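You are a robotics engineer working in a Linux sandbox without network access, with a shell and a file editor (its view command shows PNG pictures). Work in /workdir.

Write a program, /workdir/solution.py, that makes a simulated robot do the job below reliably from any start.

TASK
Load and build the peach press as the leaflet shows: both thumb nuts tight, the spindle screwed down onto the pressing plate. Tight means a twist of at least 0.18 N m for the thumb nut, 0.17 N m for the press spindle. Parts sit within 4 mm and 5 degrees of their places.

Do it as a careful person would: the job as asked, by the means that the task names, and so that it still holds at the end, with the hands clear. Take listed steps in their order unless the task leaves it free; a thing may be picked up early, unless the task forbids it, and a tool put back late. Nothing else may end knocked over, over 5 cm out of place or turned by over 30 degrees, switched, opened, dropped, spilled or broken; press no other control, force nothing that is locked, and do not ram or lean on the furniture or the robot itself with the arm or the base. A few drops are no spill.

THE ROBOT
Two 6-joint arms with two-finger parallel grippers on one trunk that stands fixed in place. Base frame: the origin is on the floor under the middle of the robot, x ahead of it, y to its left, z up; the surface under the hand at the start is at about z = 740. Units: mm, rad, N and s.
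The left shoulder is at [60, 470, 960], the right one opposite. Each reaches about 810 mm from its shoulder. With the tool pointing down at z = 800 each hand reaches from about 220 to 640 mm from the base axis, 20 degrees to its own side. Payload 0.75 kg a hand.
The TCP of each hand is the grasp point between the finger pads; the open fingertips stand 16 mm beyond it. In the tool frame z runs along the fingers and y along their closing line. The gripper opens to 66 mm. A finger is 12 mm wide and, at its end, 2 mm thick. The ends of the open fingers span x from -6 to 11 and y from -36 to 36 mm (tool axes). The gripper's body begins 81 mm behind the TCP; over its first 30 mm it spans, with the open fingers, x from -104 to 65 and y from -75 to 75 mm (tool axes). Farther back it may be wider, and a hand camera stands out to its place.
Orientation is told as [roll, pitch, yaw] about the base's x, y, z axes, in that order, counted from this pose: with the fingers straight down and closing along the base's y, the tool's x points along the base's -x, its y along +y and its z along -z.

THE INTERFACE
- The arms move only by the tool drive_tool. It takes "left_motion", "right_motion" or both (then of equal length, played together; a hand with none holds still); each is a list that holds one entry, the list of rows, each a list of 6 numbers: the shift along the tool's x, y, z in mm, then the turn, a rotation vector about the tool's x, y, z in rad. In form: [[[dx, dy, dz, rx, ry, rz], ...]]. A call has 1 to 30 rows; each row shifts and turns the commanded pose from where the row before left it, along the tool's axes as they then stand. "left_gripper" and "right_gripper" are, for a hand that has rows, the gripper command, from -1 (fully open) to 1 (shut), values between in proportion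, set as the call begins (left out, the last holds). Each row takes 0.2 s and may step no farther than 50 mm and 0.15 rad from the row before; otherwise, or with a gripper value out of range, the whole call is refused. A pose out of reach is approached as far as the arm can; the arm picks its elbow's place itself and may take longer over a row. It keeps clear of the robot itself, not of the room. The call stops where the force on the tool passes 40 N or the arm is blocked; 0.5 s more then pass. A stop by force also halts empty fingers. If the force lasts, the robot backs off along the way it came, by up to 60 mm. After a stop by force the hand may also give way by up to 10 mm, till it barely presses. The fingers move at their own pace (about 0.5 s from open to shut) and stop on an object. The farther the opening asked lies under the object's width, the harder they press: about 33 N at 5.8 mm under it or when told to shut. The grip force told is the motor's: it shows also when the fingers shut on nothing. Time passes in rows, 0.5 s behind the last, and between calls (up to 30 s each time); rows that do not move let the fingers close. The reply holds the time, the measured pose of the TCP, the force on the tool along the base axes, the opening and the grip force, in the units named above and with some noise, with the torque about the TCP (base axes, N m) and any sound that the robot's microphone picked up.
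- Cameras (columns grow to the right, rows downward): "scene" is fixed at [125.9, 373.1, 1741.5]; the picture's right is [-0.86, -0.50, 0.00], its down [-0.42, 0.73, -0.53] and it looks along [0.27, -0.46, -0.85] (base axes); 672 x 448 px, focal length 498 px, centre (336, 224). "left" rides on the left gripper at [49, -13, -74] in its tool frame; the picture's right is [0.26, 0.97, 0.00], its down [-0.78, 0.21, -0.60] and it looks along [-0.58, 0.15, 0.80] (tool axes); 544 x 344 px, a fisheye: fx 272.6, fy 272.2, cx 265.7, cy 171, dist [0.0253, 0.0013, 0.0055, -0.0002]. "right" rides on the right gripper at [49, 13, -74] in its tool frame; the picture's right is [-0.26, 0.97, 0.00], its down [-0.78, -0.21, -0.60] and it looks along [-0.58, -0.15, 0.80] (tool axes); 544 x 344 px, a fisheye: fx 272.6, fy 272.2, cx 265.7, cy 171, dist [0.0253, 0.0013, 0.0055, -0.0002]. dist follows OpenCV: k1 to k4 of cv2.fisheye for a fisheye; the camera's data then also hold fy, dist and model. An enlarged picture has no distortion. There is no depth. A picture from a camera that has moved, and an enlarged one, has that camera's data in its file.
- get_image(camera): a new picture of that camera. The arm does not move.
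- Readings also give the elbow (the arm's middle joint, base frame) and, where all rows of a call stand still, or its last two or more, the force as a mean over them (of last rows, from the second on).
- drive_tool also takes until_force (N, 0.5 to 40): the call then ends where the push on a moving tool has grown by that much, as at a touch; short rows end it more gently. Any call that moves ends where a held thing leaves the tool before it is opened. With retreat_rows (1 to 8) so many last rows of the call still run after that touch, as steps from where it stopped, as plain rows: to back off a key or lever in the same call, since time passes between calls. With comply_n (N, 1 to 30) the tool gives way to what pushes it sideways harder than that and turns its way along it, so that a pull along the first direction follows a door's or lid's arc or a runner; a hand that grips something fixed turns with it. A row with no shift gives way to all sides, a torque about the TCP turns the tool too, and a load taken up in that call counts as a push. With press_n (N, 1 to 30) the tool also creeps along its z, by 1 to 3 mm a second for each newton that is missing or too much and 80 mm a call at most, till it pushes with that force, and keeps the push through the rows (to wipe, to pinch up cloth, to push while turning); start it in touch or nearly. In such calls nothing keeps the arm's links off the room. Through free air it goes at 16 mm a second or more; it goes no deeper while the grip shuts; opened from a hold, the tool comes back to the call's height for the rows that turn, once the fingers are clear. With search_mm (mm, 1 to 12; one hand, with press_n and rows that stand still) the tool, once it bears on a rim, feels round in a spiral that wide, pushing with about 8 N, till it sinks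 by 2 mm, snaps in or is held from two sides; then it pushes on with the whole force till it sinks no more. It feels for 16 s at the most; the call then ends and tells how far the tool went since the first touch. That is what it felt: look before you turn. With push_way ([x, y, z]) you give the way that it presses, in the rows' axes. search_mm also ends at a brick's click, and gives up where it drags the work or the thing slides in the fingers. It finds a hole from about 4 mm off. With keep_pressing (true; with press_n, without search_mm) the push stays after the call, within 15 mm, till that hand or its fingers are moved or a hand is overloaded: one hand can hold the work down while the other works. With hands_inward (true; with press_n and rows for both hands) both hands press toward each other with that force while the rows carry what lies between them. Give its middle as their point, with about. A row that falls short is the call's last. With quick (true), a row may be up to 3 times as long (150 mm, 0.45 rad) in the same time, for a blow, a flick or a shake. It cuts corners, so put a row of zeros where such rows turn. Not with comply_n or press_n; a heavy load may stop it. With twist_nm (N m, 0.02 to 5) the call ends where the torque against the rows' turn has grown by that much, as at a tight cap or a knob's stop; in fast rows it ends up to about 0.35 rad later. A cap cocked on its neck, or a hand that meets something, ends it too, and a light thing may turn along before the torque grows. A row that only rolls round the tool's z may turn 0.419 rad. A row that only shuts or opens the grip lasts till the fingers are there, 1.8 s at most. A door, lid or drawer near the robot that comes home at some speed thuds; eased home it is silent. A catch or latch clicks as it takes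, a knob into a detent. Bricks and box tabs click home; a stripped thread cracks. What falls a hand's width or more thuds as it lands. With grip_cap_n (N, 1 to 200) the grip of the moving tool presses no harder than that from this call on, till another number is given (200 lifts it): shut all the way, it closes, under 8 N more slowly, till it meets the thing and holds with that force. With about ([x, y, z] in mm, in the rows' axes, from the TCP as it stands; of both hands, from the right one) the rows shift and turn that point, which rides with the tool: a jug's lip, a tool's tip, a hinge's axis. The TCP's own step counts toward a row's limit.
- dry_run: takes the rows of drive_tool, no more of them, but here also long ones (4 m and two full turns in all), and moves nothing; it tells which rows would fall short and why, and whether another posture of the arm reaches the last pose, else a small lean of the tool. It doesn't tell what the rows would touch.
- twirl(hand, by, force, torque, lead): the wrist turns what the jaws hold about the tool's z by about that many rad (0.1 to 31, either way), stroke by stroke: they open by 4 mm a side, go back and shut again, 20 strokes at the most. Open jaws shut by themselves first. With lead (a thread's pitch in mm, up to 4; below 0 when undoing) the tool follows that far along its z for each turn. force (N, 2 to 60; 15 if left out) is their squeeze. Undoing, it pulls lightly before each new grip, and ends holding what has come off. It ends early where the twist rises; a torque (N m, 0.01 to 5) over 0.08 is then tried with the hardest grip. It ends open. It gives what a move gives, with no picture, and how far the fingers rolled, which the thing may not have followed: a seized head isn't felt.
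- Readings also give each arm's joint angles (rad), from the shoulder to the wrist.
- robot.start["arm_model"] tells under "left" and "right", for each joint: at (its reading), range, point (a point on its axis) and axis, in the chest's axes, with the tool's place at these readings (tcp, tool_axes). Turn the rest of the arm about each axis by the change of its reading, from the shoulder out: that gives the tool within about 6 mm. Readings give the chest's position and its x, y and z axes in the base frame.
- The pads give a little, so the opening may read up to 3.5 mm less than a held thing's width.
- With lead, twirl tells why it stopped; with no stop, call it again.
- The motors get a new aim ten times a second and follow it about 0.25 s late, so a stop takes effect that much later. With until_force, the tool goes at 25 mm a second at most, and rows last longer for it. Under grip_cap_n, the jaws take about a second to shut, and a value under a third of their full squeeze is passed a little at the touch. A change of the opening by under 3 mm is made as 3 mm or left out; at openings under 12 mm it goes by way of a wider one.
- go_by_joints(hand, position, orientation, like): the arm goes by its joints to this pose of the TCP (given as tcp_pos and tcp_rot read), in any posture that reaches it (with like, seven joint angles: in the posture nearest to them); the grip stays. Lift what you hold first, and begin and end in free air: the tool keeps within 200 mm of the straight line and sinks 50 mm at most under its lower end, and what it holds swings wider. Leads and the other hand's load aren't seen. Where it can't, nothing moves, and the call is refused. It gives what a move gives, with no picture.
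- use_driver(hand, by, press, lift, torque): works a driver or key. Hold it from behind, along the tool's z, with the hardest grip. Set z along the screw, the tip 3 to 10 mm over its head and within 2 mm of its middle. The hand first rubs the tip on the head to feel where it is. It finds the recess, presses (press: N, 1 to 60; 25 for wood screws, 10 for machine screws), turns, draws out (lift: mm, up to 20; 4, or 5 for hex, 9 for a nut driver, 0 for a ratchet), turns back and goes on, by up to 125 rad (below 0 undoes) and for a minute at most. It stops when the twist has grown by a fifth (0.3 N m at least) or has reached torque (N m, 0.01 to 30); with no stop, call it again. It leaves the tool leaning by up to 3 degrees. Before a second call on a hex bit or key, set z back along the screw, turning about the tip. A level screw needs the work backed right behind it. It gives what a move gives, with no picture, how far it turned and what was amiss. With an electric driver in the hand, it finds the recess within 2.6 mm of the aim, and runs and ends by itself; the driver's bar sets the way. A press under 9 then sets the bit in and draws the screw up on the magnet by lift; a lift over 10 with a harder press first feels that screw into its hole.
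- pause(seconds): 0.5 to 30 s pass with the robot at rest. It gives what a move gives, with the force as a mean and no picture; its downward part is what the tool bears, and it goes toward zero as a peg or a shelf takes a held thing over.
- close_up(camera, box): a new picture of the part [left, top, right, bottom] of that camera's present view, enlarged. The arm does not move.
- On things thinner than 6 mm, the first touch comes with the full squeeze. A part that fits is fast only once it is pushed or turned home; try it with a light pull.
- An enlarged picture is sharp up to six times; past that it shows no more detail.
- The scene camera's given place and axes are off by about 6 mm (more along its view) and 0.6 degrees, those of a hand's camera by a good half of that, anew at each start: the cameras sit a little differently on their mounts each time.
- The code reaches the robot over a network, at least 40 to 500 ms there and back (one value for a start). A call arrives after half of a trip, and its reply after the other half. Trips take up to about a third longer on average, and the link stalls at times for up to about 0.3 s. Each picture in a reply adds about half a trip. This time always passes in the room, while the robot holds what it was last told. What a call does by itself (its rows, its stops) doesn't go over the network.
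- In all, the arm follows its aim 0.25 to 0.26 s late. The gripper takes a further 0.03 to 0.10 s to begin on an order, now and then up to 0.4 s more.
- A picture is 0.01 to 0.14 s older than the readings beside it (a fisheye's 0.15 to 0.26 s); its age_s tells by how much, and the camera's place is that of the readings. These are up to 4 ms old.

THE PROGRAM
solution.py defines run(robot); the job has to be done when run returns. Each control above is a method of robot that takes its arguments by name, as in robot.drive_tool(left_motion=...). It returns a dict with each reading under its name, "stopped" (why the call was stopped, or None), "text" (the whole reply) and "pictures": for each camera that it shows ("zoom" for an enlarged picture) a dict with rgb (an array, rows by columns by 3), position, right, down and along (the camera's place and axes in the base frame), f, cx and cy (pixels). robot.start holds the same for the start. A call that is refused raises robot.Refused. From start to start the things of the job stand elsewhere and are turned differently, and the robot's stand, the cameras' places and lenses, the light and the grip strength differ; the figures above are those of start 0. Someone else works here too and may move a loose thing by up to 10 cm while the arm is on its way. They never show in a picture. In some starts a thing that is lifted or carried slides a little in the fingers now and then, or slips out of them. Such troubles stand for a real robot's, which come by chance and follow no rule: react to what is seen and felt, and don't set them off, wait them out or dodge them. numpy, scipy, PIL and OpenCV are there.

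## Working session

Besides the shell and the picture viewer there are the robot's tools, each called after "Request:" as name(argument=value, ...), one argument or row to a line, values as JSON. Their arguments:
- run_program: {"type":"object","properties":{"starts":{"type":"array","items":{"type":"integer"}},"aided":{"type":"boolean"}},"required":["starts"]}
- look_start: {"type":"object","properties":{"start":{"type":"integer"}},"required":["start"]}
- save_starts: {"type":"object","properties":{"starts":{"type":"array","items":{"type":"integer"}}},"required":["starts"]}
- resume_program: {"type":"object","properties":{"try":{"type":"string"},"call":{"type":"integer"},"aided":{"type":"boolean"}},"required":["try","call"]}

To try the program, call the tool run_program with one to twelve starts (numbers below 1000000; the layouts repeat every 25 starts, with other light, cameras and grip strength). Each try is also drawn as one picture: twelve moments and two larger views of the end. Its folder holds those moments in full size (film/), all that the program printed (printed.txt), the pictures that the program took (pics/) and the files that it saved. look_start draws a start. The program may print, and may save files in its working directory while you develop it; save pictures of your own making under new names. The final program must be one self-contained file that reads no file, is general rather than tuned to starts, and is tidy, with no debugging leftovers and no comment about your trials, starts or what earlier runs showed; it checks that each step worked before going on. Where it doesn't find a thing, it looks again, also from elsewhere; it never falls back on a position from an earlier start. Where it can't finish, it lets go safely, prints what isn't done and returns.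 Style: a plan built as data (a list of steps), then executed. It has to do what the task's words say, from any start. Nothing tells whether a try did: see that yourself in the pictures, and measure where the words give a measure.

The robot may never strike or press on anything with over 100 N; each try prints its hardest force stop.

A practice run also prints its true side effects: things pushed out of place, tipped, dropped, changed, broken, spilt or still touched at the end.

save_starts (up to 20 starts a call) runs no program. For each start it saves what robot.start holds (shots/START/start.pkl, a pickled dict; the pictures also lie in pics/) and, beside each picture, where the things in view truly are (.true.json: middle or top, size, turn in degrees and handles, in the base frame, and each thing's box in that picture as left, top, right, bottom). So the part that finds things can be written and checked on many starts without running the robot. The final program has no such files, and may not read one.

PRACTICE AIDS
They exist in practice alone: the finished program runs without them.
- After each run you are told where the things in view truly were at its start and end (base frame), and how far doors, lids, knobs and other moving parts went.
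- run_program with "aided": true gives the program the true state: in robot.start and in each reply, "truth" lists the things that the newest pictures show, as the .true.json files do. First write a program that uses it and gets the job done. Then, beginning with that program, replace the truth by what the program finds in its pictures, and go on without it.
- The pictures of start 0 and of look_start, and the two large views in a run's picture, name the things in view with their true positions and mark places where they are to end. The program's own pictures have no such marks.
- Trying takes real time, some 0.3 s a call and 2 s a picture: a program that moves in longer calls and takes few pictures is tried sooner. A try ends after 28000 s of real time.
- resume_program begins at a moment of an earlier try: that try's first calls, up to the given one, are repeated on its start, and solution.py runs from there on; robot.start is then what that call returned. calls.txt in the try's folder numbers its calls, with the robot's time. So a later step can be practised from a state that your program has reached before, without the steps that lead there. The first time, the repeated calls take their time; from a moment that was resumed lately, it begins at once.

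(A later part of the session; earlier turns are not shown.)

```bash
cd /workdir && cat src/g_grips.py; sed -n 1,300p src/h_builder.py
```

```text
# ---------------------------------------------------------------- grips

STAND_OFF = 48.0


def pinch(point, lowest, tilt, flip, roll=0.0):
    """A tool pose with the pads at a point, closing along y, and the fingertips down to z = lowest."""
    beyond = (point[2] - lowest - 5.5 * abs(np.sin(tilt))) / (np.cos(tilt) * np.cos(roll))
    return (shift(*point) @ turn('x', roll) @ pointing(0, tilt, flip)
            @ shift(-2 * min(abs(tilt) / 0.2, 1), 0, min(beyond, 16) - 16))


@dataclass
class Grips:
    """The ways to hold a shape, as (tool pose in the shape's frame, cost), and how to work the fingers."""
    ways: list
    width: float
    opening: float
    release: float
    squeeze: float = 200.0
    drop: float = 0.8       # from how high the thing is let go
    overhang: float = 0.0   # how much higher on the bare table, for the fingertips to stay off it

    @cached_property
    def tools(self):
        return np.array([tool for tool, _ in self.ways])

    @cached_property
    def costs(self):
        return np.array([cost for _, cost in self.ways])


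def pinches(point, lowest, tilts=(0, 12, 24, 34, 44), roll=0.0, cost=0.0):
    return [(pinch(point, lowest, tilt * DEG, flip, roll * DEG), cost + (tilt / 45) ** 2)
            for tilt in tilts for flip in (0, np.pi)]


def odd_pinches(point, depth, tilts, roll=0.0):
    """Grips from the side or the foot of a thing, with the fingertips `depth` mm beyond a point."""
    return [(shift(*point) @ turn('x', roll * DEG) @ pointing(0, tilt * DEG, flip) @ shift(-2, 0, depth - 16),
             abs(180 - tilt) / 30) for tilt in tilts for flip in (0, np.pi)]


EITHER_WAY = (0, 16, -16, 32, -32)
GRIPS = {
    PAN: Grips(pinches((0, 51.3, 19), 11, (*EITHER_WAY, 42, -42), roll=-20), width=2, opening=26, release=15),
    DRAIN: Grips(pinches((0, 0, 4), -2) + pinches((0, 0, 5), 1.2, (0, 12, 24), cost=3), 56, OPEN, 64, drop=3),
    RING: Grips(pinches((0, 0, 9), 2.5), width=52, opening=64, release=62, squeeze=3.5),
    DIVIDER: Grips(pinches((0, 0, 2.5), -3.5) + pinches((0, 0, 3), 1, (0, 12), cost=3), 56, OPEN, OPEN, overhang=4),
    SLEEVE: Grips(pinches((0, 31, 60), 51, EITHER_WAY) + pinches((0, 31, 60), 51, (46, -46), cost=3), 3, 20, 13),
    PRESSER: Grips(pinches((0, 0, 28), 20), width=22, opening=40, release=32),
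    BAR: Grips([way for x in (0, 25, -25, 50, -50) for roll in (0, 14, -14)
                for way in pinches((x, 0, 9), 6 if roll else 3, (0, 15, 30, 42), roll, (x / 25) ** 2 + 2 * abs(roll) / 14)],
               width=30, opening=44, release=42),
    NUT: Grips(pinches((0, 0, 11), 3), width=30, opening=46, release=40),
    SPINDLE: Grips([(shift(z=69) @ pointing(0, tilt * DEG, flip) @ shift(-2 * (tilt > 0), 0, -back), (tilt + 12 * back) / 100)
                    for back in (4, 10) for tilt in (0, 30, 45, 60, 75, 90, 105, 120) for flip in (0, np.pi)], 48, 60, 58),
}
# A thing that has fallen over is taken up by one of these, for the other hand to take it from there.
ODD_GRIPS = [
    (RING, Grips(odd_pinches((0, 0, 8), 7, [110, 130, 150]), 52, 64, 62, squeeze=3.5)),
    (SLEEVE, Grips(odd_pinches((0, 31, 7), 5, [120, 132, 228, 240]), 3, 20, 13)),
    (PRESSER, Grips(odd_pinches((0, 0, 3.4), 6, [110, 130, 150, 170]), 56, OPEN, OPEN)),
    (BAR, Grips([way for x in (25, -25) for way in odd_pinches((x, 0, 8), 4, [140, 160, 180])], 30, 44, 42)),
    (BAR, Grips([way for x in (30, -30) for way in odd_pinches((x, 0, 8), 6, [140, 160, 180], 90)], 16, 32, 28)),
    (NUT, Grips(odd_pinches((0, 0, 11.2), 7, [118, 132]) + odd_pinches((0, 0, 11), 3.3, [145, 163, 180]), 30, 46, 40)),
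    (SPINDLE, Grips(odd_pinches((0, 0, 68), 4, [135, 150]), 48, 60, 58)),
]
HOLES = {BAR: spots((0, *POSTS), [0], 16), NUT: spots([0], [0], 17)}


def likenesses(shape):
    """The turns after which a shape looks the same."""
    return turn('z', np.arange(0, 2 * np.pi - 1e-6, shape.symmetry or 15 * DEG))


def strain(joints):
    """The cost of a posture: near a joint's end, the stretched elbow or the straight wrist the arm is less exact."""
    margin = joint_margin(joints)
    cost = (3 * np.maximum(0.25 - margin, 0) + 2 * np.maximum(0.85 - joints[..., 2], 0)
            + 3 * np.maximum(0.65 - joints[..., 4], 0) + 0.08 * np.abs(joints[..., 3]) + 0.04 * np.abs(joints[..., 5]))
    return np.where(margin > 0, cost, np.inf)


def work_postures(arm, tools, rise):
    """The postures met at a thing: gripping it, drawing the fingers away, and holding it `rise` mm higher."""
    return arm.solve(np.stack([tools @ shift(z=-back) for back in (0, 8, 22, STAND_OFF)] + [shift(z=rise) @ tools], -3))


def reach_costs(arm, tools, rise):
    joints = work_postures(arm, tools, rise)
    smooth = np.abs(joints - joints[..., :1, :]).max((-1, -2)) < 0.7
    return np.where(smooth, strain(joints).max(-1), np.inf)


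def work_costs(room, arm, left_out, tools, opening, rise, graze=0.0):
    """The cost of working at each of the tool poses; infinite where the arm lacks more than `graze` mm of room."""
    costs = reach_costs(arm, tools, rise)
    possible = np.isfinite(costs)
    if possible.any():
        gaps = room.gaps(arm, work_postures(arm, tools[possible], rise), opening, left_out)
        tips, body = gaps[..., :TIP_SPHERES].min(-1), gaps[..., TIP_SPHERES:].min((-1, -2))
        lacking = np.maximum(np.maximum(-tips[:, 0], 1 - tips[:, 1:].min(1)), 0) + 2 * np.maximum(2 - body, 0)
        costs[possible] += (3 / (1 + tips[:, 1:].min(1).clip(0)) + 6 / (6 + tips[:, 3].clip(0)) + 8 / (4 + body.clip(0))
                            + np.where(lacking > graze, np.inf, 4 * (lacking > 0) + 3 * lacking))
    return costs

# ---------------------------------------------------------------- handling the parts

HOVER = 22.0
GRAZE = 1.5


@dataclass
class Seat:
    """Where a part belongs on the press base."""
    thing: Thing
    z: float
    x: float = 0.0
    centred_on: tuple = ()
    entry: float = 0.0      # how far above the seat the part can first touch something
    leeway: float = 2.2     # how far aside it may seem to be; more where its place centres it


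class Hands:
    """Picks things up and puts them down."""

    def __init__(self, arms, room, scout):
        self.arms, self.room, self.scout = arms, room, scout
        self.taken_from = None

    def costs(self, thing, pose, grips, opening, rise, graze=0.0):
        """The cost of working at a thing in a pose, by arm, turn of the thing and grip."""
        tools = pose @ likenesses(thing.shape)[:, None] @ grips.tools
        return np.array([work_costs(self.room, arm, [thing], tools, opening, rise, graze) for arm in self.arms])

    def pick_costs(self, thing, grips=None):
        grips = grips or GRIPS[thing.shape]
        return self.costs(thing, thing.pose, grips, grips.opening, 25, GRAZE) + grips.costs

    def put_costs(self, thing, goal, entry):
        grips = GRIPS[thing.shape]
        return self.costs(thing, shift(z=grips.drop) @ goal, grips, grips.release, entry + HOVER).min(1)

    def recheck(self, arm, thing):
        """Looks at a thing from where the arm is and corrects its pose; tells whether it is still there."""
        view, shape = arm.look(extent(thing, 16)), thing.shape
        seen = refit(view, shape, thing.pose, doubt(shape, 3, max(shape.wobble, 0.04 * thing.fallen)),
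                     doubt(shape, 9, max(shape.wobble, 0.1)), self.room.others(thing))
        if seen.near_merit > 0.5:
            thing.pose, thing.seen_from = seen.pose, view.eye
            self.room.bed(thing)
        return seen.near_merit > 0.5

    def free_spots(self, thing, keep_clear):
        """Poses in which a thing could lie on the table well clear of all else, the nearest first."""
        shape = thing.shape
        rest = min(shape.rests, key=lambda pose: pose[2, 3])
        headings = np.arange(0, shape.symmetry or 2 * np.pi * (lean(rest) > 0.1) + 0.1, 30 * DEG)
        x, y, yaw = grid(np.arange(self.room.front + 30, 680, 35), np.arange(self.room.right + 80, 560, 35), headings)
        poses = shift(x, y, TABLE) @ turn('z', yaw) @ rest
        points = carry(poses, shape.creases[::len(shape.creases) // 30, 0])
        gaps = np.minimum(points[..., 0] - self.room.front, points[..., 1] - self.room.right - 40).min(1)
        for other in self.room.others(thing) + list(keep_clear):
            near = length(poses[:, :3, 3] - other.middle) < other.shape.radius + 2 * shape.radius + 40
            gaps[near] = np.minimum(gaps[near], other.distance(points[near]).min(1))
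        poses = poses[gaps > 28]
        return poses[np.argsort(length(poses[:, :3, 3] - thing.middle))]

    def best_spot(self, thing, first_costs, later_costs, keep_clear):
        """The free spot to which a thing can be taken, and from which it can be taken on, at the least cost."""
        grips, spots = GRIPS[thing.shape], self.free_spots(thing, keep_clear)
        spots, later = spots[::len(spots) // 250 + 1], later_costs + grips.costs

        def total(put, take):
            return (first_costs + put).min((-1, -2)) + (later + take).min((-1, -2))

        rough = np.full((len(spots), *first_costs.shape), np.inf)
        for side, arm in enumerate(self.arms):
            ways = np.isfinite(first_costs[side]) | (later[side] < later.min() + 1.5)
            if ways.any():
                tools = spots[:, None, None] @ likenesses(thing.shape)[::1 if thing.shape.symmetry else 2, None] @ grips.tools[ways]
                rough[:, side, ways] = reach_costs(arm, tools, 25).min(1)
        detours = length(spots[:, :3, 3] - thing.middle) / 250
        choices = []
        for index in np.argsort(total(rough, rough) + detours)[:10 if np.isfinite(first_costs).any() else 0]:
            put = self.put_costs(thing, shift(z=grips.overhang) @ spots[index], 0)
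            take = self.costs(thing, spots[index], grips, grips.opening, 25).min(1)
            choices.append((total(put, take) + detours[index], spots[index], put))
        return min(choices, key=lambda choice: choice[0], default=(np.inf, None, None))

    def set_aside(self, thing, later_costs=None, keep_clear=()):
        """Moves a thing to a free spot on the table; tells whether it got there."""
        grips = GRIPS[thing.shape]
        if later_costs is None:
            later_costs = np.zeros((len(self.arms), len(grips.tools)))
        cost, spot, put_costs = self.best_spot(thing, self.pick_costs(thing).min(1), later_costs, keep_clear)
        if np.isfinite(cost):
            arm = self.pick(thing, put_costs)
        else:
            choices = [grips] + [odd for shape, odd in ODD_GRIPS if shape is thing.shape and thing.fallen]
            usable = [choice for choice in choices if np.isfinite(self.pick_costs(thing, choice)).any()]
            if not usable:
                return self.uncover(thing, keep_clear)
            arm = self.pick(thing, np.zeros((len(self.arms), 1)), usable[-1])
            if arm:
                self.measure_load(arm)
                first_costs = np.array([grips.costs + (np.inf if other is arm else 0) for other in self.arms])
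                _, spot, put_costs = self.best_spot(thing, first_costs, later_costs, keep_clear)
                arm = self.hand_over(arm, put_costs)
        if arm:
            self.put_down(arm, spot)
        return bool(arm)

    def meeting(self, giver, taker, later_costs):
        """The giver's posture and the taker's grip for passing the held thing in the air between the arms."""
        thing, grips = giver.held, GRIPS[giver.held.shape]
        x, y, z, *angles = grid([380, 460], [-100, 0, 100], [950, 1030], np.arange(0, 360, 30) * DEG,
                                np.array([45, 65, 85]) * DEG, np.arange(0, 360, 45) * DEG)
        tools = shift(x, y, z) @ pointing(*angles)
        costs = reach_costs(giver, tools, 0) + (z - 950) / 200
        tools, costs = tools[costs < 2], costs[costs < 2]
        costs += 20 * (self.room.clearance(giver, giver.solve(tools)) < 25)
        best = (np.inf, None, None)
        for grip, later in zip(grips.tools, later_costs + grips.costs):
            for turned in likenesses(thing.shape) if later < best[0] else ():
                totals = later + costs + strain(taker.solve(tools @ giver.in_hand @ turned @ grip))
                tool = tools[totals.argmin()]
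                if totals.min() < best[0]:
                    taking = tool @ giver.in_hand @ turned @ grip
                    with self.room.minding(giver, giver.solve(tool)):
                        gap = min(self.room.clearance(taker, work_postures(taker, taking, 0), opening, [thing]).min()
                                  for opening in (grips.width, grips.opening))
                    total = totals.min() + reach_costs(taker, taking, 0) + (15 / gap if gap > 2 else np.inf)
                    best = min(best, (total, giver.solve(tool), turned @ grip), key=lambda way: way[0])
        if best[1] is None:
            raise Trouble(f'the {thing.name} cannot be passed to the other hand')
        return best[1:]

    def hand_over(self, giver, later_costs):
        """Passes the held thing to the other hand, which takes it by a grip that suits what comes later."""
        thing, side = giver.held, 1 - self.arms.index(giver)
        taker = self.arms[side]
        posture, grip = self.meeting(giver, taker, later_costs[side])
        self.room.travel(giver, posture)
        self.measure_load(giver)
        with self.room.minding(giver, giver.joints):
            self.room.travel(taker, taker.solve(thing.pose @ grip @ shift(z=-STAND_OFF)))
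            taker.grip(OPEN)
            seen = fit(taker.look(extent(thing, 16)), thing.shape, thing.pose, [2.5] * 3 + [0.03] * 3,
                       self.room.things[-1:])
            thing.pose = aligned(seen.pose, thing.pose, thing.shape) if seen.near_merit > 0.45 else thing.pose
            if not self.grasp(taker, thing, GRIPS[thing.shape], thing.pose @ grip):
                self.room.park(taker)
                raise Trouble(f'the {taker.side} hand got no hold of the {thing.name}')
        self.let_go(giver, giver.grips.release)
        with self.room.minding(taker, taker.joints):
            self.room.park(giver)
        self.measure_load(taker)
        return taker

    def put_down(self, arm, spot):
        thing, grips = arm.held, arm.grips
        goal = self.hover(arm, shift(z=grips.overhang) @ spot, 0)
        self.measure_load(arm)
        self.lower(arm, aligned(goal, thing.pose, thing.shape), 0, exact=False)
        self.let_go(arm, grips.release)
        thing.pose = shift(z=-grips.drop - grips.overhang) @ thing.pose
        if not self.recheck(arm, thing):
            thing.fallen = True
            self.scout.search(thing)

    def free(self, arm):
        """Lays what an arm holds on the nearest spot that will do or back where it lay, and opens the hand."""
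        if arm.held:
            thing, lifted = arm.held, shift(z=arm.grips.overhang)
            thing.pose = arm.tool() @ arm.in_hand
            spots = [*self.free_spots(thing, ())[:200:2], self.taken_from]
            costs = [self.hold_costs(arm, lifted @ spot, 0).min() + 10 * (spot is self.taken_from) for spot in spots]
            self.put_down(arm, spots[np.argmin(costs)])
        arm.grip(OPEN)

    def uncover(self, thing, keep_clear):
        """Sets aside the neighbour that keeps the fingers from a thing."""
        neighbours = [other for other in self.room.others(thing) if other.shape in GRIPS]
        for other in sorted(neighbours, key=lambda other: other.distance(thing.middle))[:3]:
            pose, other.pose = other.pose, None
            freed = np.isfinite(self.pick_costs(thing)).any()
            other.pose = pose
            if freed and np.isfinite(self.pick_costs(other)).any() and not np.isfinite(self.pick_costs(thing)).any():
                self.set_aside(other, keep_clear=[*keep_clear, Thing('', Shape([Round((70, 0), (70, 30))]), on_table(thing.pose))])
                return False
        return self.rake(thing)

    def rakes(self, thing):
        """The ways to drag a thing by one of its holes toward a shoulder, as (cost, arm, tool pose, pull)."""
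        points = carry(thing.pose, thing.shape.creases[::4, 0])
        for arm, hole, aside, far in product(self.arms, HOLES.get(thing.shape, ()), (0, 0.4, -0.4), (75, 45)):
            hole = carry(thing.pose, hole[None])[0]
            azimuth = heading(hole - arm.shoulder) + aside
            pulls = shift(*carry(turn('z', azimuth), spots(np.linspace(0, -far, 4), [0], 0)).T)
            tools = shift(*hole) @ pointing(azimuth, np.arange(20, 50, 7) * DEG) @ shift(-8, 0, -16)
            costs = work_costs(self.room, arm, [thing], pulls[:, None] @ tools, 0, 0).max(0)
            gaps = np.array([other.distance(carry(pulls, points)).min(1) for other in self.room.others(thing)])
            pushed = (gaps[:, 1:].min(1) < np.minimum(gaps[:, 0] - 2, 3)).sum()
            yield costs.min() + abs(aside) + 100 / far + 8 * pushed, arm, tools[costs.argmin()], pulls[-1]

    def rake(self, thing):
        """Drags a thing that can't be gripped where it lies, with the shut fingertips in one of its holes."""
        cost, arm, tool, pull = min(self.rakes(thing), key=lambda way: way[0], default=[np.inf] * 4)
        if not np.isfinite(cost):
            raise Trouble(f'the {thing.name} is out of reach')
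        self.room.make_way(arm)
        self.room.travel(arm, arm.solve(tool @ shift(z=-STAND_OFF)))
        expected = thing.pose
        if self.recheck(arm, thing):
            tool = shift(*thing.middle - carry(expected, thing.shape.middle[None])[0]) @ tool
            arm.grip(0)
            arm.straight(shift(z=10) @ tool, 8)
            arm.settle(shift(z=4) @ tool, across=1.2, upright=2, tries=6)
            sag = arm.sag.copy()
            for goal in (shift(z=-12) @ tool, shift(z=-12) @ pull @ tool, shift(z=30) @ pull @ tool):
                arm.straight(goal, 7)
                arm.sag = sag.copy()
            arm.grip(OPEN)
            thing.pose = pull @ thing.pose
        self.scout.search(thing, lost=False)
        return False

    def pick(self, thing, later_costs, grips=None):
        """Takes hold of a thing with the arm and grip that suit what comes later; gives the arm, or None."""
        grips = grips or GRIPS[thing.shape]
        costs = self.pick_costs(thing, grips) + later_costs[:, None]
        side, turned, way = np.unravel_index(costs.argmin(), costs.shape)
        arm, grip = self.arms[side], likenesses(thing.shape)[turned] @ grips.tools[way]
        self.room.make_way(arm)
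        self.room.travel(arm, arm.solve(thing.pose @ grip @ shift(z=-STAND_OFF)))
        arm.grip(OPEN)
        expected = thing.pose
        if not self.recheck(arm, thing):
            self.scout.search(thing)
            return None
        tool = aligned(thing.pose, expected, thing.shape) @ grip
        change = step_of(invert(expected @ grip) @ tool)
        if (length(change[:3]) > 10 or length(change[3:]) > 0.12
                or not np.isfinite(work_costs(self.room, arm, [thing], tool[None], grips.opening, 25, GRAZE)[0])):
            return None
        if not self.grasp(arm, thing, grips, tool):
            return None
        self.taken_from = thing.pose
        arm.straight(shift(z=25) @ arm.tool(), 8)
        return arm

    def grasp(self, arm, thing, grips, tool):
        """Moves in from where the hand stands off and shuts the fingers; tells whether they hold the thing."""
        arm.grip(grips.opening)
        arm.straight(tool @ shift(z=-22), 10)
        arm.settle(tool @ shift(z=-20), across=0.8, upright=2.5, tries=5)
        arm.settle(tool @ shift(z=-9), across=1.0, upright=2.0, tries=4)
        arm.settle(tool, across=0.7, upright=0.7, tries=6)
        if length(arm.tool()[:3, 3] - tool[:3, 3]) < 2.5:
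            arm.grip(0, grips.squeeze)
            if -5 < arm.opening - grips.width < 4:
                arm.held, arm.in_hand, arm.grips = thing, invert(arm.tool()) @ thing.pose, grips
                return True
        print(f'{thing.name}: no hold, trying again')
        self.let_go(arm, grips.opening)
        return False

    def let_go(self, arm, opening):
        if arm.held:
            arm.drop()
        arm.grip(opening)
        arm.straight(arm.tool() @ shift(z=-STAND_OFF), 8)
        arm.grip(OPEN)

    def hold_costs(self, arm, goal, entry):
        """The cost of putting what the arm holds at a goal, for each of its turns."""
        grips = arm.grips
        tools = shift(z=grips.drop) @ goal @ likenesses(arm.held.shape) @ invert(arm.in_hand)
        return work_costs(self.room, arm, [arm.held], tools, grips.release, entry + HOVER, graze=6)

    def hover(self, arm, goal, entry):
        """Brings what the arm holds over a goal, turned as suits the arm."""
        costs = self.hold_costs(arm, goal, entry)
        if not np.isfinite(costs.min()):
            raise Trouble(f'the {arm.held.name} cannot be put down there as it is held')
        goal = goal @ likenesses(arm.held.shape)[costs.argmin()]
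        self.room.travel(arm, arm.solve(shift(z=entry + HOVER) @ goal @ invert(arm.in_hand)))
        return goal

    def measure_load(self, arm, also=np.zeros((0, 3))):
        """Finds how the held thing lies in the fingers; gives the view, which holds the points `also` as well."""
        thing = arm.held
        thing.pose = arm.tool() @ arm.in_hand
        view = arm.look(np.vstack([extent(thing, 9), also]))
        if arm.opening < arm.grips.width - 8:
            raise Slipped(f'the {arm.drop(fallen=True).name} is gone from the fingers')
        seen = refit(view, thing.shape, view.tool @ arm.in_hand, [1.5] * 3 + [0.035] * 3, [5] * 3 + [0.15] * 3)
        if seen.near_merit > 0.4:
            arm.in_hand = invert(view.tool) @ seen.pose
        thing.pose = view.tool @ arm.in_hand
        return view

    def lower(self, arm, goal, entry, exact=True):
        """Lowers the held thing to where it can be let go; gives by how much it stays above that."""
```

```bash
cd /workdir && sed -n 300,600p src/h_builder.py
```

```text
        """Lowers the held thing to where it can be let go; gives by how much it stays above that."""
        drop, slack = arm.grips.drop, 1 if exact else 4
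        spin = 0.35 * DEG if arm.held.shape.symmetry and exact else 5 * DEG
        first = max(entry + 2.5, drop + 4)
        arm.straight(shift(z=first + 5) @ goal @ invert(arm.in_hand), 8)
        arm.settle(shift(z=first) @ goal, arm.in_hand, across=0.55 * slack, spin=spin, tries=12)
        for height in np.linspace(first, drop, int((first - drop) / 6) + 2)[1:]:
            for _ in range(2):
                arm.settle(shift(z=height) @ goal, arm.in_hand, 0.9 * slack, 0.8 if height == drop else 2, 2 * spin, tries=3)
                reached = (arm.tool() @ arm.in_hand - goal)[2, 3]
                if reached < height + (1.5 if height == drop else 3):
                    break
            else:
                break
        return reached - drop


class Press:
    """The press as it grows: each seated part becomes a piece of the base's shape."""

    def __init__(self, base, room):
        self.base, self.room, self.seated = base, room, {}

    def goal(self, seat):
        middle = np.mean([self.seated[thing][:2, 3] for thing in seat.centred_on] or [[seat.x, 0]], 0)
        return self.base.pose @ shift(*middle, seat.z)

    def measure(self, view, others):
        """Corrects the press's pose from a view; tells whether the view shows it."""
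        places = []
        for spread in ([2, 2, 1.2, 0.006, 0.006, 0.015], [9, 9, 2, 0.01, 0.01, 0.08]):
            seen = fit(view, self.base.shape, on_table(self.base.pose), spread, others)
            confirmed = any(length(seen.pose[:3, 3] - place) < 2 for place in places)
            places.append(seen.pose[:3, 3])
            if seen.edges > (0.33 if confirmed else 0.45):
                self.base.pose = seen.pose
                return True
        return False

    def add(self, thing):
        self.seated[thing] = invert(self.base.pose) @ thing.pose
        self.room.things.remove(thing)
        self.reshape()

    def remove(self, thing):
        thing.pose = self.base.pose @ self.seated.pop(thing)
        self.room.things.append(thing)
        self.reshape()

    def reshape(self):
        self.base.shape = Shape(BASE.solids + [Placed(thing.shape, pose) for thing, pose in self.seated.items()],
                                paints=BASE.paints, symmetry=BASE.symmetry)


# ---------------------------------------------------------------- bringing the base within reach

PULL_HEIGHT = 50.0
TRAILS = np.array([170.0, 250.0, 400.0])    # a pulled base swings round behind its post like a trailer this long


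def pulled(pose, post, targets, trail, stages=9):
    """The poses that the base goes through while a post is pulled straight to each target."""
    start = carry(pose, np.array([[post, 0, 0]]))[0, :2]
    ways = (targets - start)[:, None] * np.linspace(0, 1, stages)[:, None]
    yaw = heading(pose[:3, 0])
    aside = wrap(yaw + np.pi * (post < 0) - heading(ways[:, -1:]))
    yaws = yaw - aside + 2 * np.arctan(np.tan(aside / 2) * np.exp(-length(ways) / trail))
    return shift(*np.moveaxis(start + ways, -1, 0), TABLE) @ turn('z', yaws) @ shift(-post)


class Hauler:
    """Pulls the base by a post to where the arms can work on it."""

    def __init__(self, hands, base):
        self.hands, self.room, self.arms, self.base = hands, hands.room, hands.arms, base

    def awkwardness(self, poses):
        """How badly the base would stand: the nuts and spindle need an upright hand, the parts an arm on their side."""
        shoulders = np.array([arm.shoulder[:2] for arm in self.arms])
        screws = carry(poses, spots((*POSTS, 0), [0], 0))[..., None, :2]
        far = length(screws - shoulders)
        cost = (np.maximum(far.min(-1) - 515, 0) / 32) ** 2 + 30 * np.maximum(far.min(-1) - 560, 0).clip(0, 100) ** 0.5
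        cost = cost.sum(-1)
        for thing in self.room.others():
            if thing.shape in GRIPS:
                fetch, screwed = length(thing.middle[:2] - shoulders), thing.shape is NUT
                put = far[..., :2, :].max(-2) + 110 if screwed else far[..., 2, :]
                direct = (np.maximum(np.maximum(put, fetch * (fetch > 690)) - 610, 0) / 110) ** 2 + 9 * (put > 675) + 9 * (fetch > 720)
                cost = cost + np.minimum(direct.min(-1), 2.5)
        corners = carry(poses, spots((-100, 100), (-65, 65), 0))
        return cost + np.maximum(self.room.front + 12 - corners[..., 0].min(-1), 0)

    def in_the_way(self, thing, poses):
        """Whether the base would come too close to a thing on each of these ways."""
        points = carry(thing.pose, thing.shape.creases[::len(thing.shape.creases) // 40, 0])

        def gap(frames):
            local = np.abs(carry(invert(frames), points[points[:, 2] < TABLE + 160]))
            return corner_distance(local[..., 0] - 100, local[..., 1] - 65).min(-1)

        needed = np.minimum(gap(self.base.pose) - 2 + 25 * np.linspace(0, 1, poses.shape[-3]), 14)
        return (gap(poses) < needed).any((0, -1))

    def pulls(self):
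        """All pulls as (cost, post, target, things in the way), the cheapest first."""
        targets = np.array(grid(np.arange(180, 640, 18.0), np.arange(-380, 380, 18.0))).T
        options = []
        for post in POSTS:
            poses = np.array([pulled(self.base.pose, post, targets, trail) for trail in TRAILS])
            ends = self.awkwardness(poses[:, :, -1])
            costs = (ends.max(0) + ends[1]) / 2 + length(poses[1, :, -1, :3, 3] - self.base.pose[:3, 3]) / 200
            costs += np.abs(wrap(heading(poses[0, :, -1, :3, 0]) - heading(poses[2, :, -1, :3, 0]))) * 2
            chosen = np.flatnonzero(costs < self.awkwardness(self.base.pose))
            hit = {thing: self.in_the_way(thing, poses[:, chosen]) for thing in self.room.others(self.base)}
            for number, index in enumerate(chosen):
                things = [thing for thing in hit if hit[thing][number]]
                if all(thing.shape in GRIPS for thing in things):
                    options.append((costs[index] + 1.5 * len(things), post, targets[index], things))
        return sorted(options, key=lambda option: option[0])

    def grip_for(self, post, target, left_out):
        """The arm and the tool pose that can hold the post all along the pull, with a finger behind it; or None."""
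        start = self.base.pose
        way = unit(target - carry(start, np.array([[post, 0, 0]]))[0, :2])
        stages = pulled(start, post, target[None] + 10 * way, TRAILS[1], 4)[0]
        places = carry(stages, np.array([[post, 0, PULL_HEIGHT - 8]]))[:, 0]
        turns = pointing(*grid(np.arange(0, 360, 10) * DEG, np.array([34, 42, 52]) * DEG, [0, np.pi])) @ shift(-2, 0, -2)
        square = np.abs(turns[:, :2, 1] @ way)
        costs = np.tile(np.where(square > 0.78, 40 * (1 - square), np.inf), (len(self.arms), 1))
        for self.base.pose, place in zip(stages, places):
            for side, arm in enumerate(self.arms):
                open_ways = np.isfinite(costs[side])
                costs[side, open_ways] += work_costs(self.room, arm, left_out, shift(*place) @ turns[open_ways], 44, 0)
        self.base.pose = start
        side, best = np.unravel_index(costs.argmin(), costs.shape)
        return (self.arms[side], turns[best]) if np.isfinite(costs.min()) else None

    def next_pull(self):
        """The best pull that an arm can make, or None if the base stands well enough."""
        now = self.awkwardness(self.base.pose)
        for cost, post, target, things in self.pulls()[:150:3]:
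            grip = cost < now - 1.5 and self.grip_for(post, target, things)
            if grip:
                return post, target, things, *grip
        return None

    def pull(self, post, target, arm, wrist):
        def holding():
            return shift(*carry(self.base.pose, np.array([[post, 0, PULL_HEIGHT]]))[0]) @ wrist

        self.room.make_way(arm)
        self.room.travel(arm, arm.solve(holding() @ shift(z=-STAND_OFF)))
        expected = holding()
        if not self.find_base(arm, 3) or length(holding()[:3, 3] - expected[:3, 3]) > 8:
            return
        arm.grip(44)
        arm.straight(holding() @ shift(z=-15), 10)
        arm.settle(holding(), across=1.5, upright=2.5, spin=3 * DEG, tries=5)
        arm.grip(0)
        if 11 < arm.opening < 19:
            start, sag = arm.tool(), arm.sag.copy()
            origin = reached = carry(self.base.pose, np.array([[post, 0, 0]]))[0, :2]
            for lead in (10, 14, 18, 22, 26, 30):
                if (target - reached) @ unit(target - origin) < 3 or arm.opening < 11:
                    break
                arm.straight(shift(*target - origin + lead * unit(target - reached)) @ start, 9)
                arm.sag, reached = sag.copy(), origin + (arm.tool() - start)[:2, 3]
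            arm.relax()
            self.base.pose = pulled(self.base.pose, post, reached[None], TRAILS[1])[0, -1]
        self.hands.let_go(arm, 44)
        self.hands.scout.search(self.base, lost=False)

    def find_base(self, arm, across):
        seen = fit(arm.look(extent(self.base, 10)), self.base.shape, self.base.pose, doubt(self.base.shape, across))
        if seen.edges > 0.5:
            self.base.pose = on_table(seen.pose)
        else:
            self.hands.scout.search(self.base)
        return seen.edges > 0.5


# ---------------------------------------------------------------- threads

ROLLS = np.linspace(-2.8, 2.8, 41)


@dataclass
class Thread:
    pitch: float
    grasp: float    # the height of the grasp point over the foot of the turned thing
    home: float     # the height of that foot over the table when it has run down
    twist: float    # the torque that counts as tight


class Screwing:
    """Turns a nut or the spindle down its thread, stroke by stroke, with the hand upright over it."""

    def __init__(self, hands, press, thing, thread):
        self.hands, self.room, self.press, self.thing, self.thread = hands, hands.room, press, thing, thread
        self.opening = min(GRIPS[thing.shape].width + 14, OPEN)
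        cost, self.arm, self.first, self.last = min(map(self.stroke_of, hands.arms), key=lambda way: way[0])
        if not np.isfinite(cost):
            raise OutOfReach(f'no arm can turn the {thing.name} where the press stands')

    def posture(self, arm, roll, above=0.0):
        joints = arm.solve(shift(*self.thing.pose[:3, 3] + [0, 0, self.thread.grasp + above]) @ DOWN)
        return np.where(np.arange(6) == 5, np.asarray(roll)[..., None], joints)

    def stroke_of(self, arm):
        """The longest stroke that an arm has room for: its cost, the arm, and the rolls at its ends."""
        postures = self.posture(arm, ROLLS)
        free = self.room.clearance(arm, postures, self.opening, [self.thing, self.press.base]) > 10
        runs = np.split(np.arange(len(ROLLS)), np.flatnonzero(np.diff(free)) + 1)
        run = max(runs, key=lambda run: free[run].sum())
        cost = reach_costs(arm, arm.tool(self.posture(arm, 0.0)), 0) + (20 / len(run) if free[run[0]] else np.inf)
        return cost, arm, ROLLS[run[0]], ROLLS[run[-1]]

    def left_to_go(self):
        return (invert(self.press.base.pose) @ self.thing.pose)[2, 3] - self.thread.home

    def measure(self, view, across):
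        """Corrects the pose of the turned thing from a view; tells whether the view shows it."""
        level = shift(*self.thing.pose[:3, 3]) @ turn('z', heading(self.thing.pose[:3, 0]))
        seen = fit(view, self.thing.shape, level, [across, across, 2.5, 0.02, 0.02, 0], [self.press.base])
        if seen.near_merit > 0.45:
            self.thing.pose = seen.pose
        return seen.near_merit > 0.45

    def centre(self, roll, above=0.0):
        self.arm.settle(self.arm.tool(self.posture(self.arm, roll, above)), across=0.9, upright=1.2, spin=0.2, tries=5)

    def stroke(self):
        """Runs the thing down with a light grip; tells whether it met its seat."""
        arm, start = self.arm, self.arm.joints[5]
        arm.straight(shift(z=-1) @ arm.tool())
        feed = self.thread.pitch * (self.last - start) / (2 * np.pi)
        seated = not arm.roll(self.last - start, feed, 0.4 if self.left_to_go() > 1.5 * feed + 1 else 0.14, twist_nm=0.12)
        arm.grip(self.opening)
        self.thing.pose = shift(z=-self.thread.pitch * (arm.joints[5] - start) / (2 * np.pi)) @ self.thing.pose
        return seated

    def wind_back(self):
        """Rolls the open hand back for the next stroke, with the fingertips kept over the bar."""
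        arm = self.arm
        if not arm.aim_known:
            arm.take_aim()
        if (invert(self.thing.pose) @ arm.tool())[2, 3] < self.thread.grasp - 1.5:
            self.centre(arm.joints[5], 1)
        arm.roll(self.first - arm.aim[5])

    def tighten(self):
        """Turns on in small steps with the hardest grip; gives the torque that the thing withstood."""
        arm = self.arm
        arm.roll(0.1)
        friction = np.mean([arm.twist() for _ in range(4) if arm.roll(0.01)])
        arm.grip(0)
        twists = [0.0]
        while len(twists) < 25 and np.mean(twists[-2:]) < self.thread.twist + 0.18 and arm.roll(0.015):
            twists.append(arm.twist() - friction)
        arm.grip(self.opening)
        return np.convolve(twists, [0.5, 0.5]).max()

    def run(self):
        """Gives the torque that was reached; it breaks off where the press is not seen in its place."""
        arm, thing, twists = self.arm, self.thing, [0.0]
        self.room.make_way(arm)
        self.room.travel(arm, self.posture(arm, self.first, STAND_OFF - 15))
        arm.grip(OPEN)
        view, on_base = arm.look(extent(thing, 45)), invert(self.press.base.pose) @ thing.pose
        if not self.press.measure(view, [thing]):
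            return 0.0
        thing.pose = self.press.base.pose @ on_base
        if not self.measure(view, 3):
            return 0.0
        self.centre(self.first, 20)
        arm.straight(arm.tool(self.posture(arm, self.first, 2)), 8)
        for _ in range(int(12 * 5.6 / (self.last - self.first))):
            self.centre(self.first)
            arm.grip(0, 8)
            seated = arm.opening > GRIPS[thing.shape].width - 8 and self.stroke()
            if arm.opening < self.opening - 3:
                break
            self.wind_back()
            if not self.measure(arm.look(extent(thing, 13)), 1):
                break
            if seated:
                self.centre(self.first)
                twists.append(self.tighten())
                if twists[-1] > self.thread.twist + 0.12 or len(twists) > 4:
                    break
                self.wind_back()
        self.hands.let_go(arm, self.opening)
        return max(twists)
```

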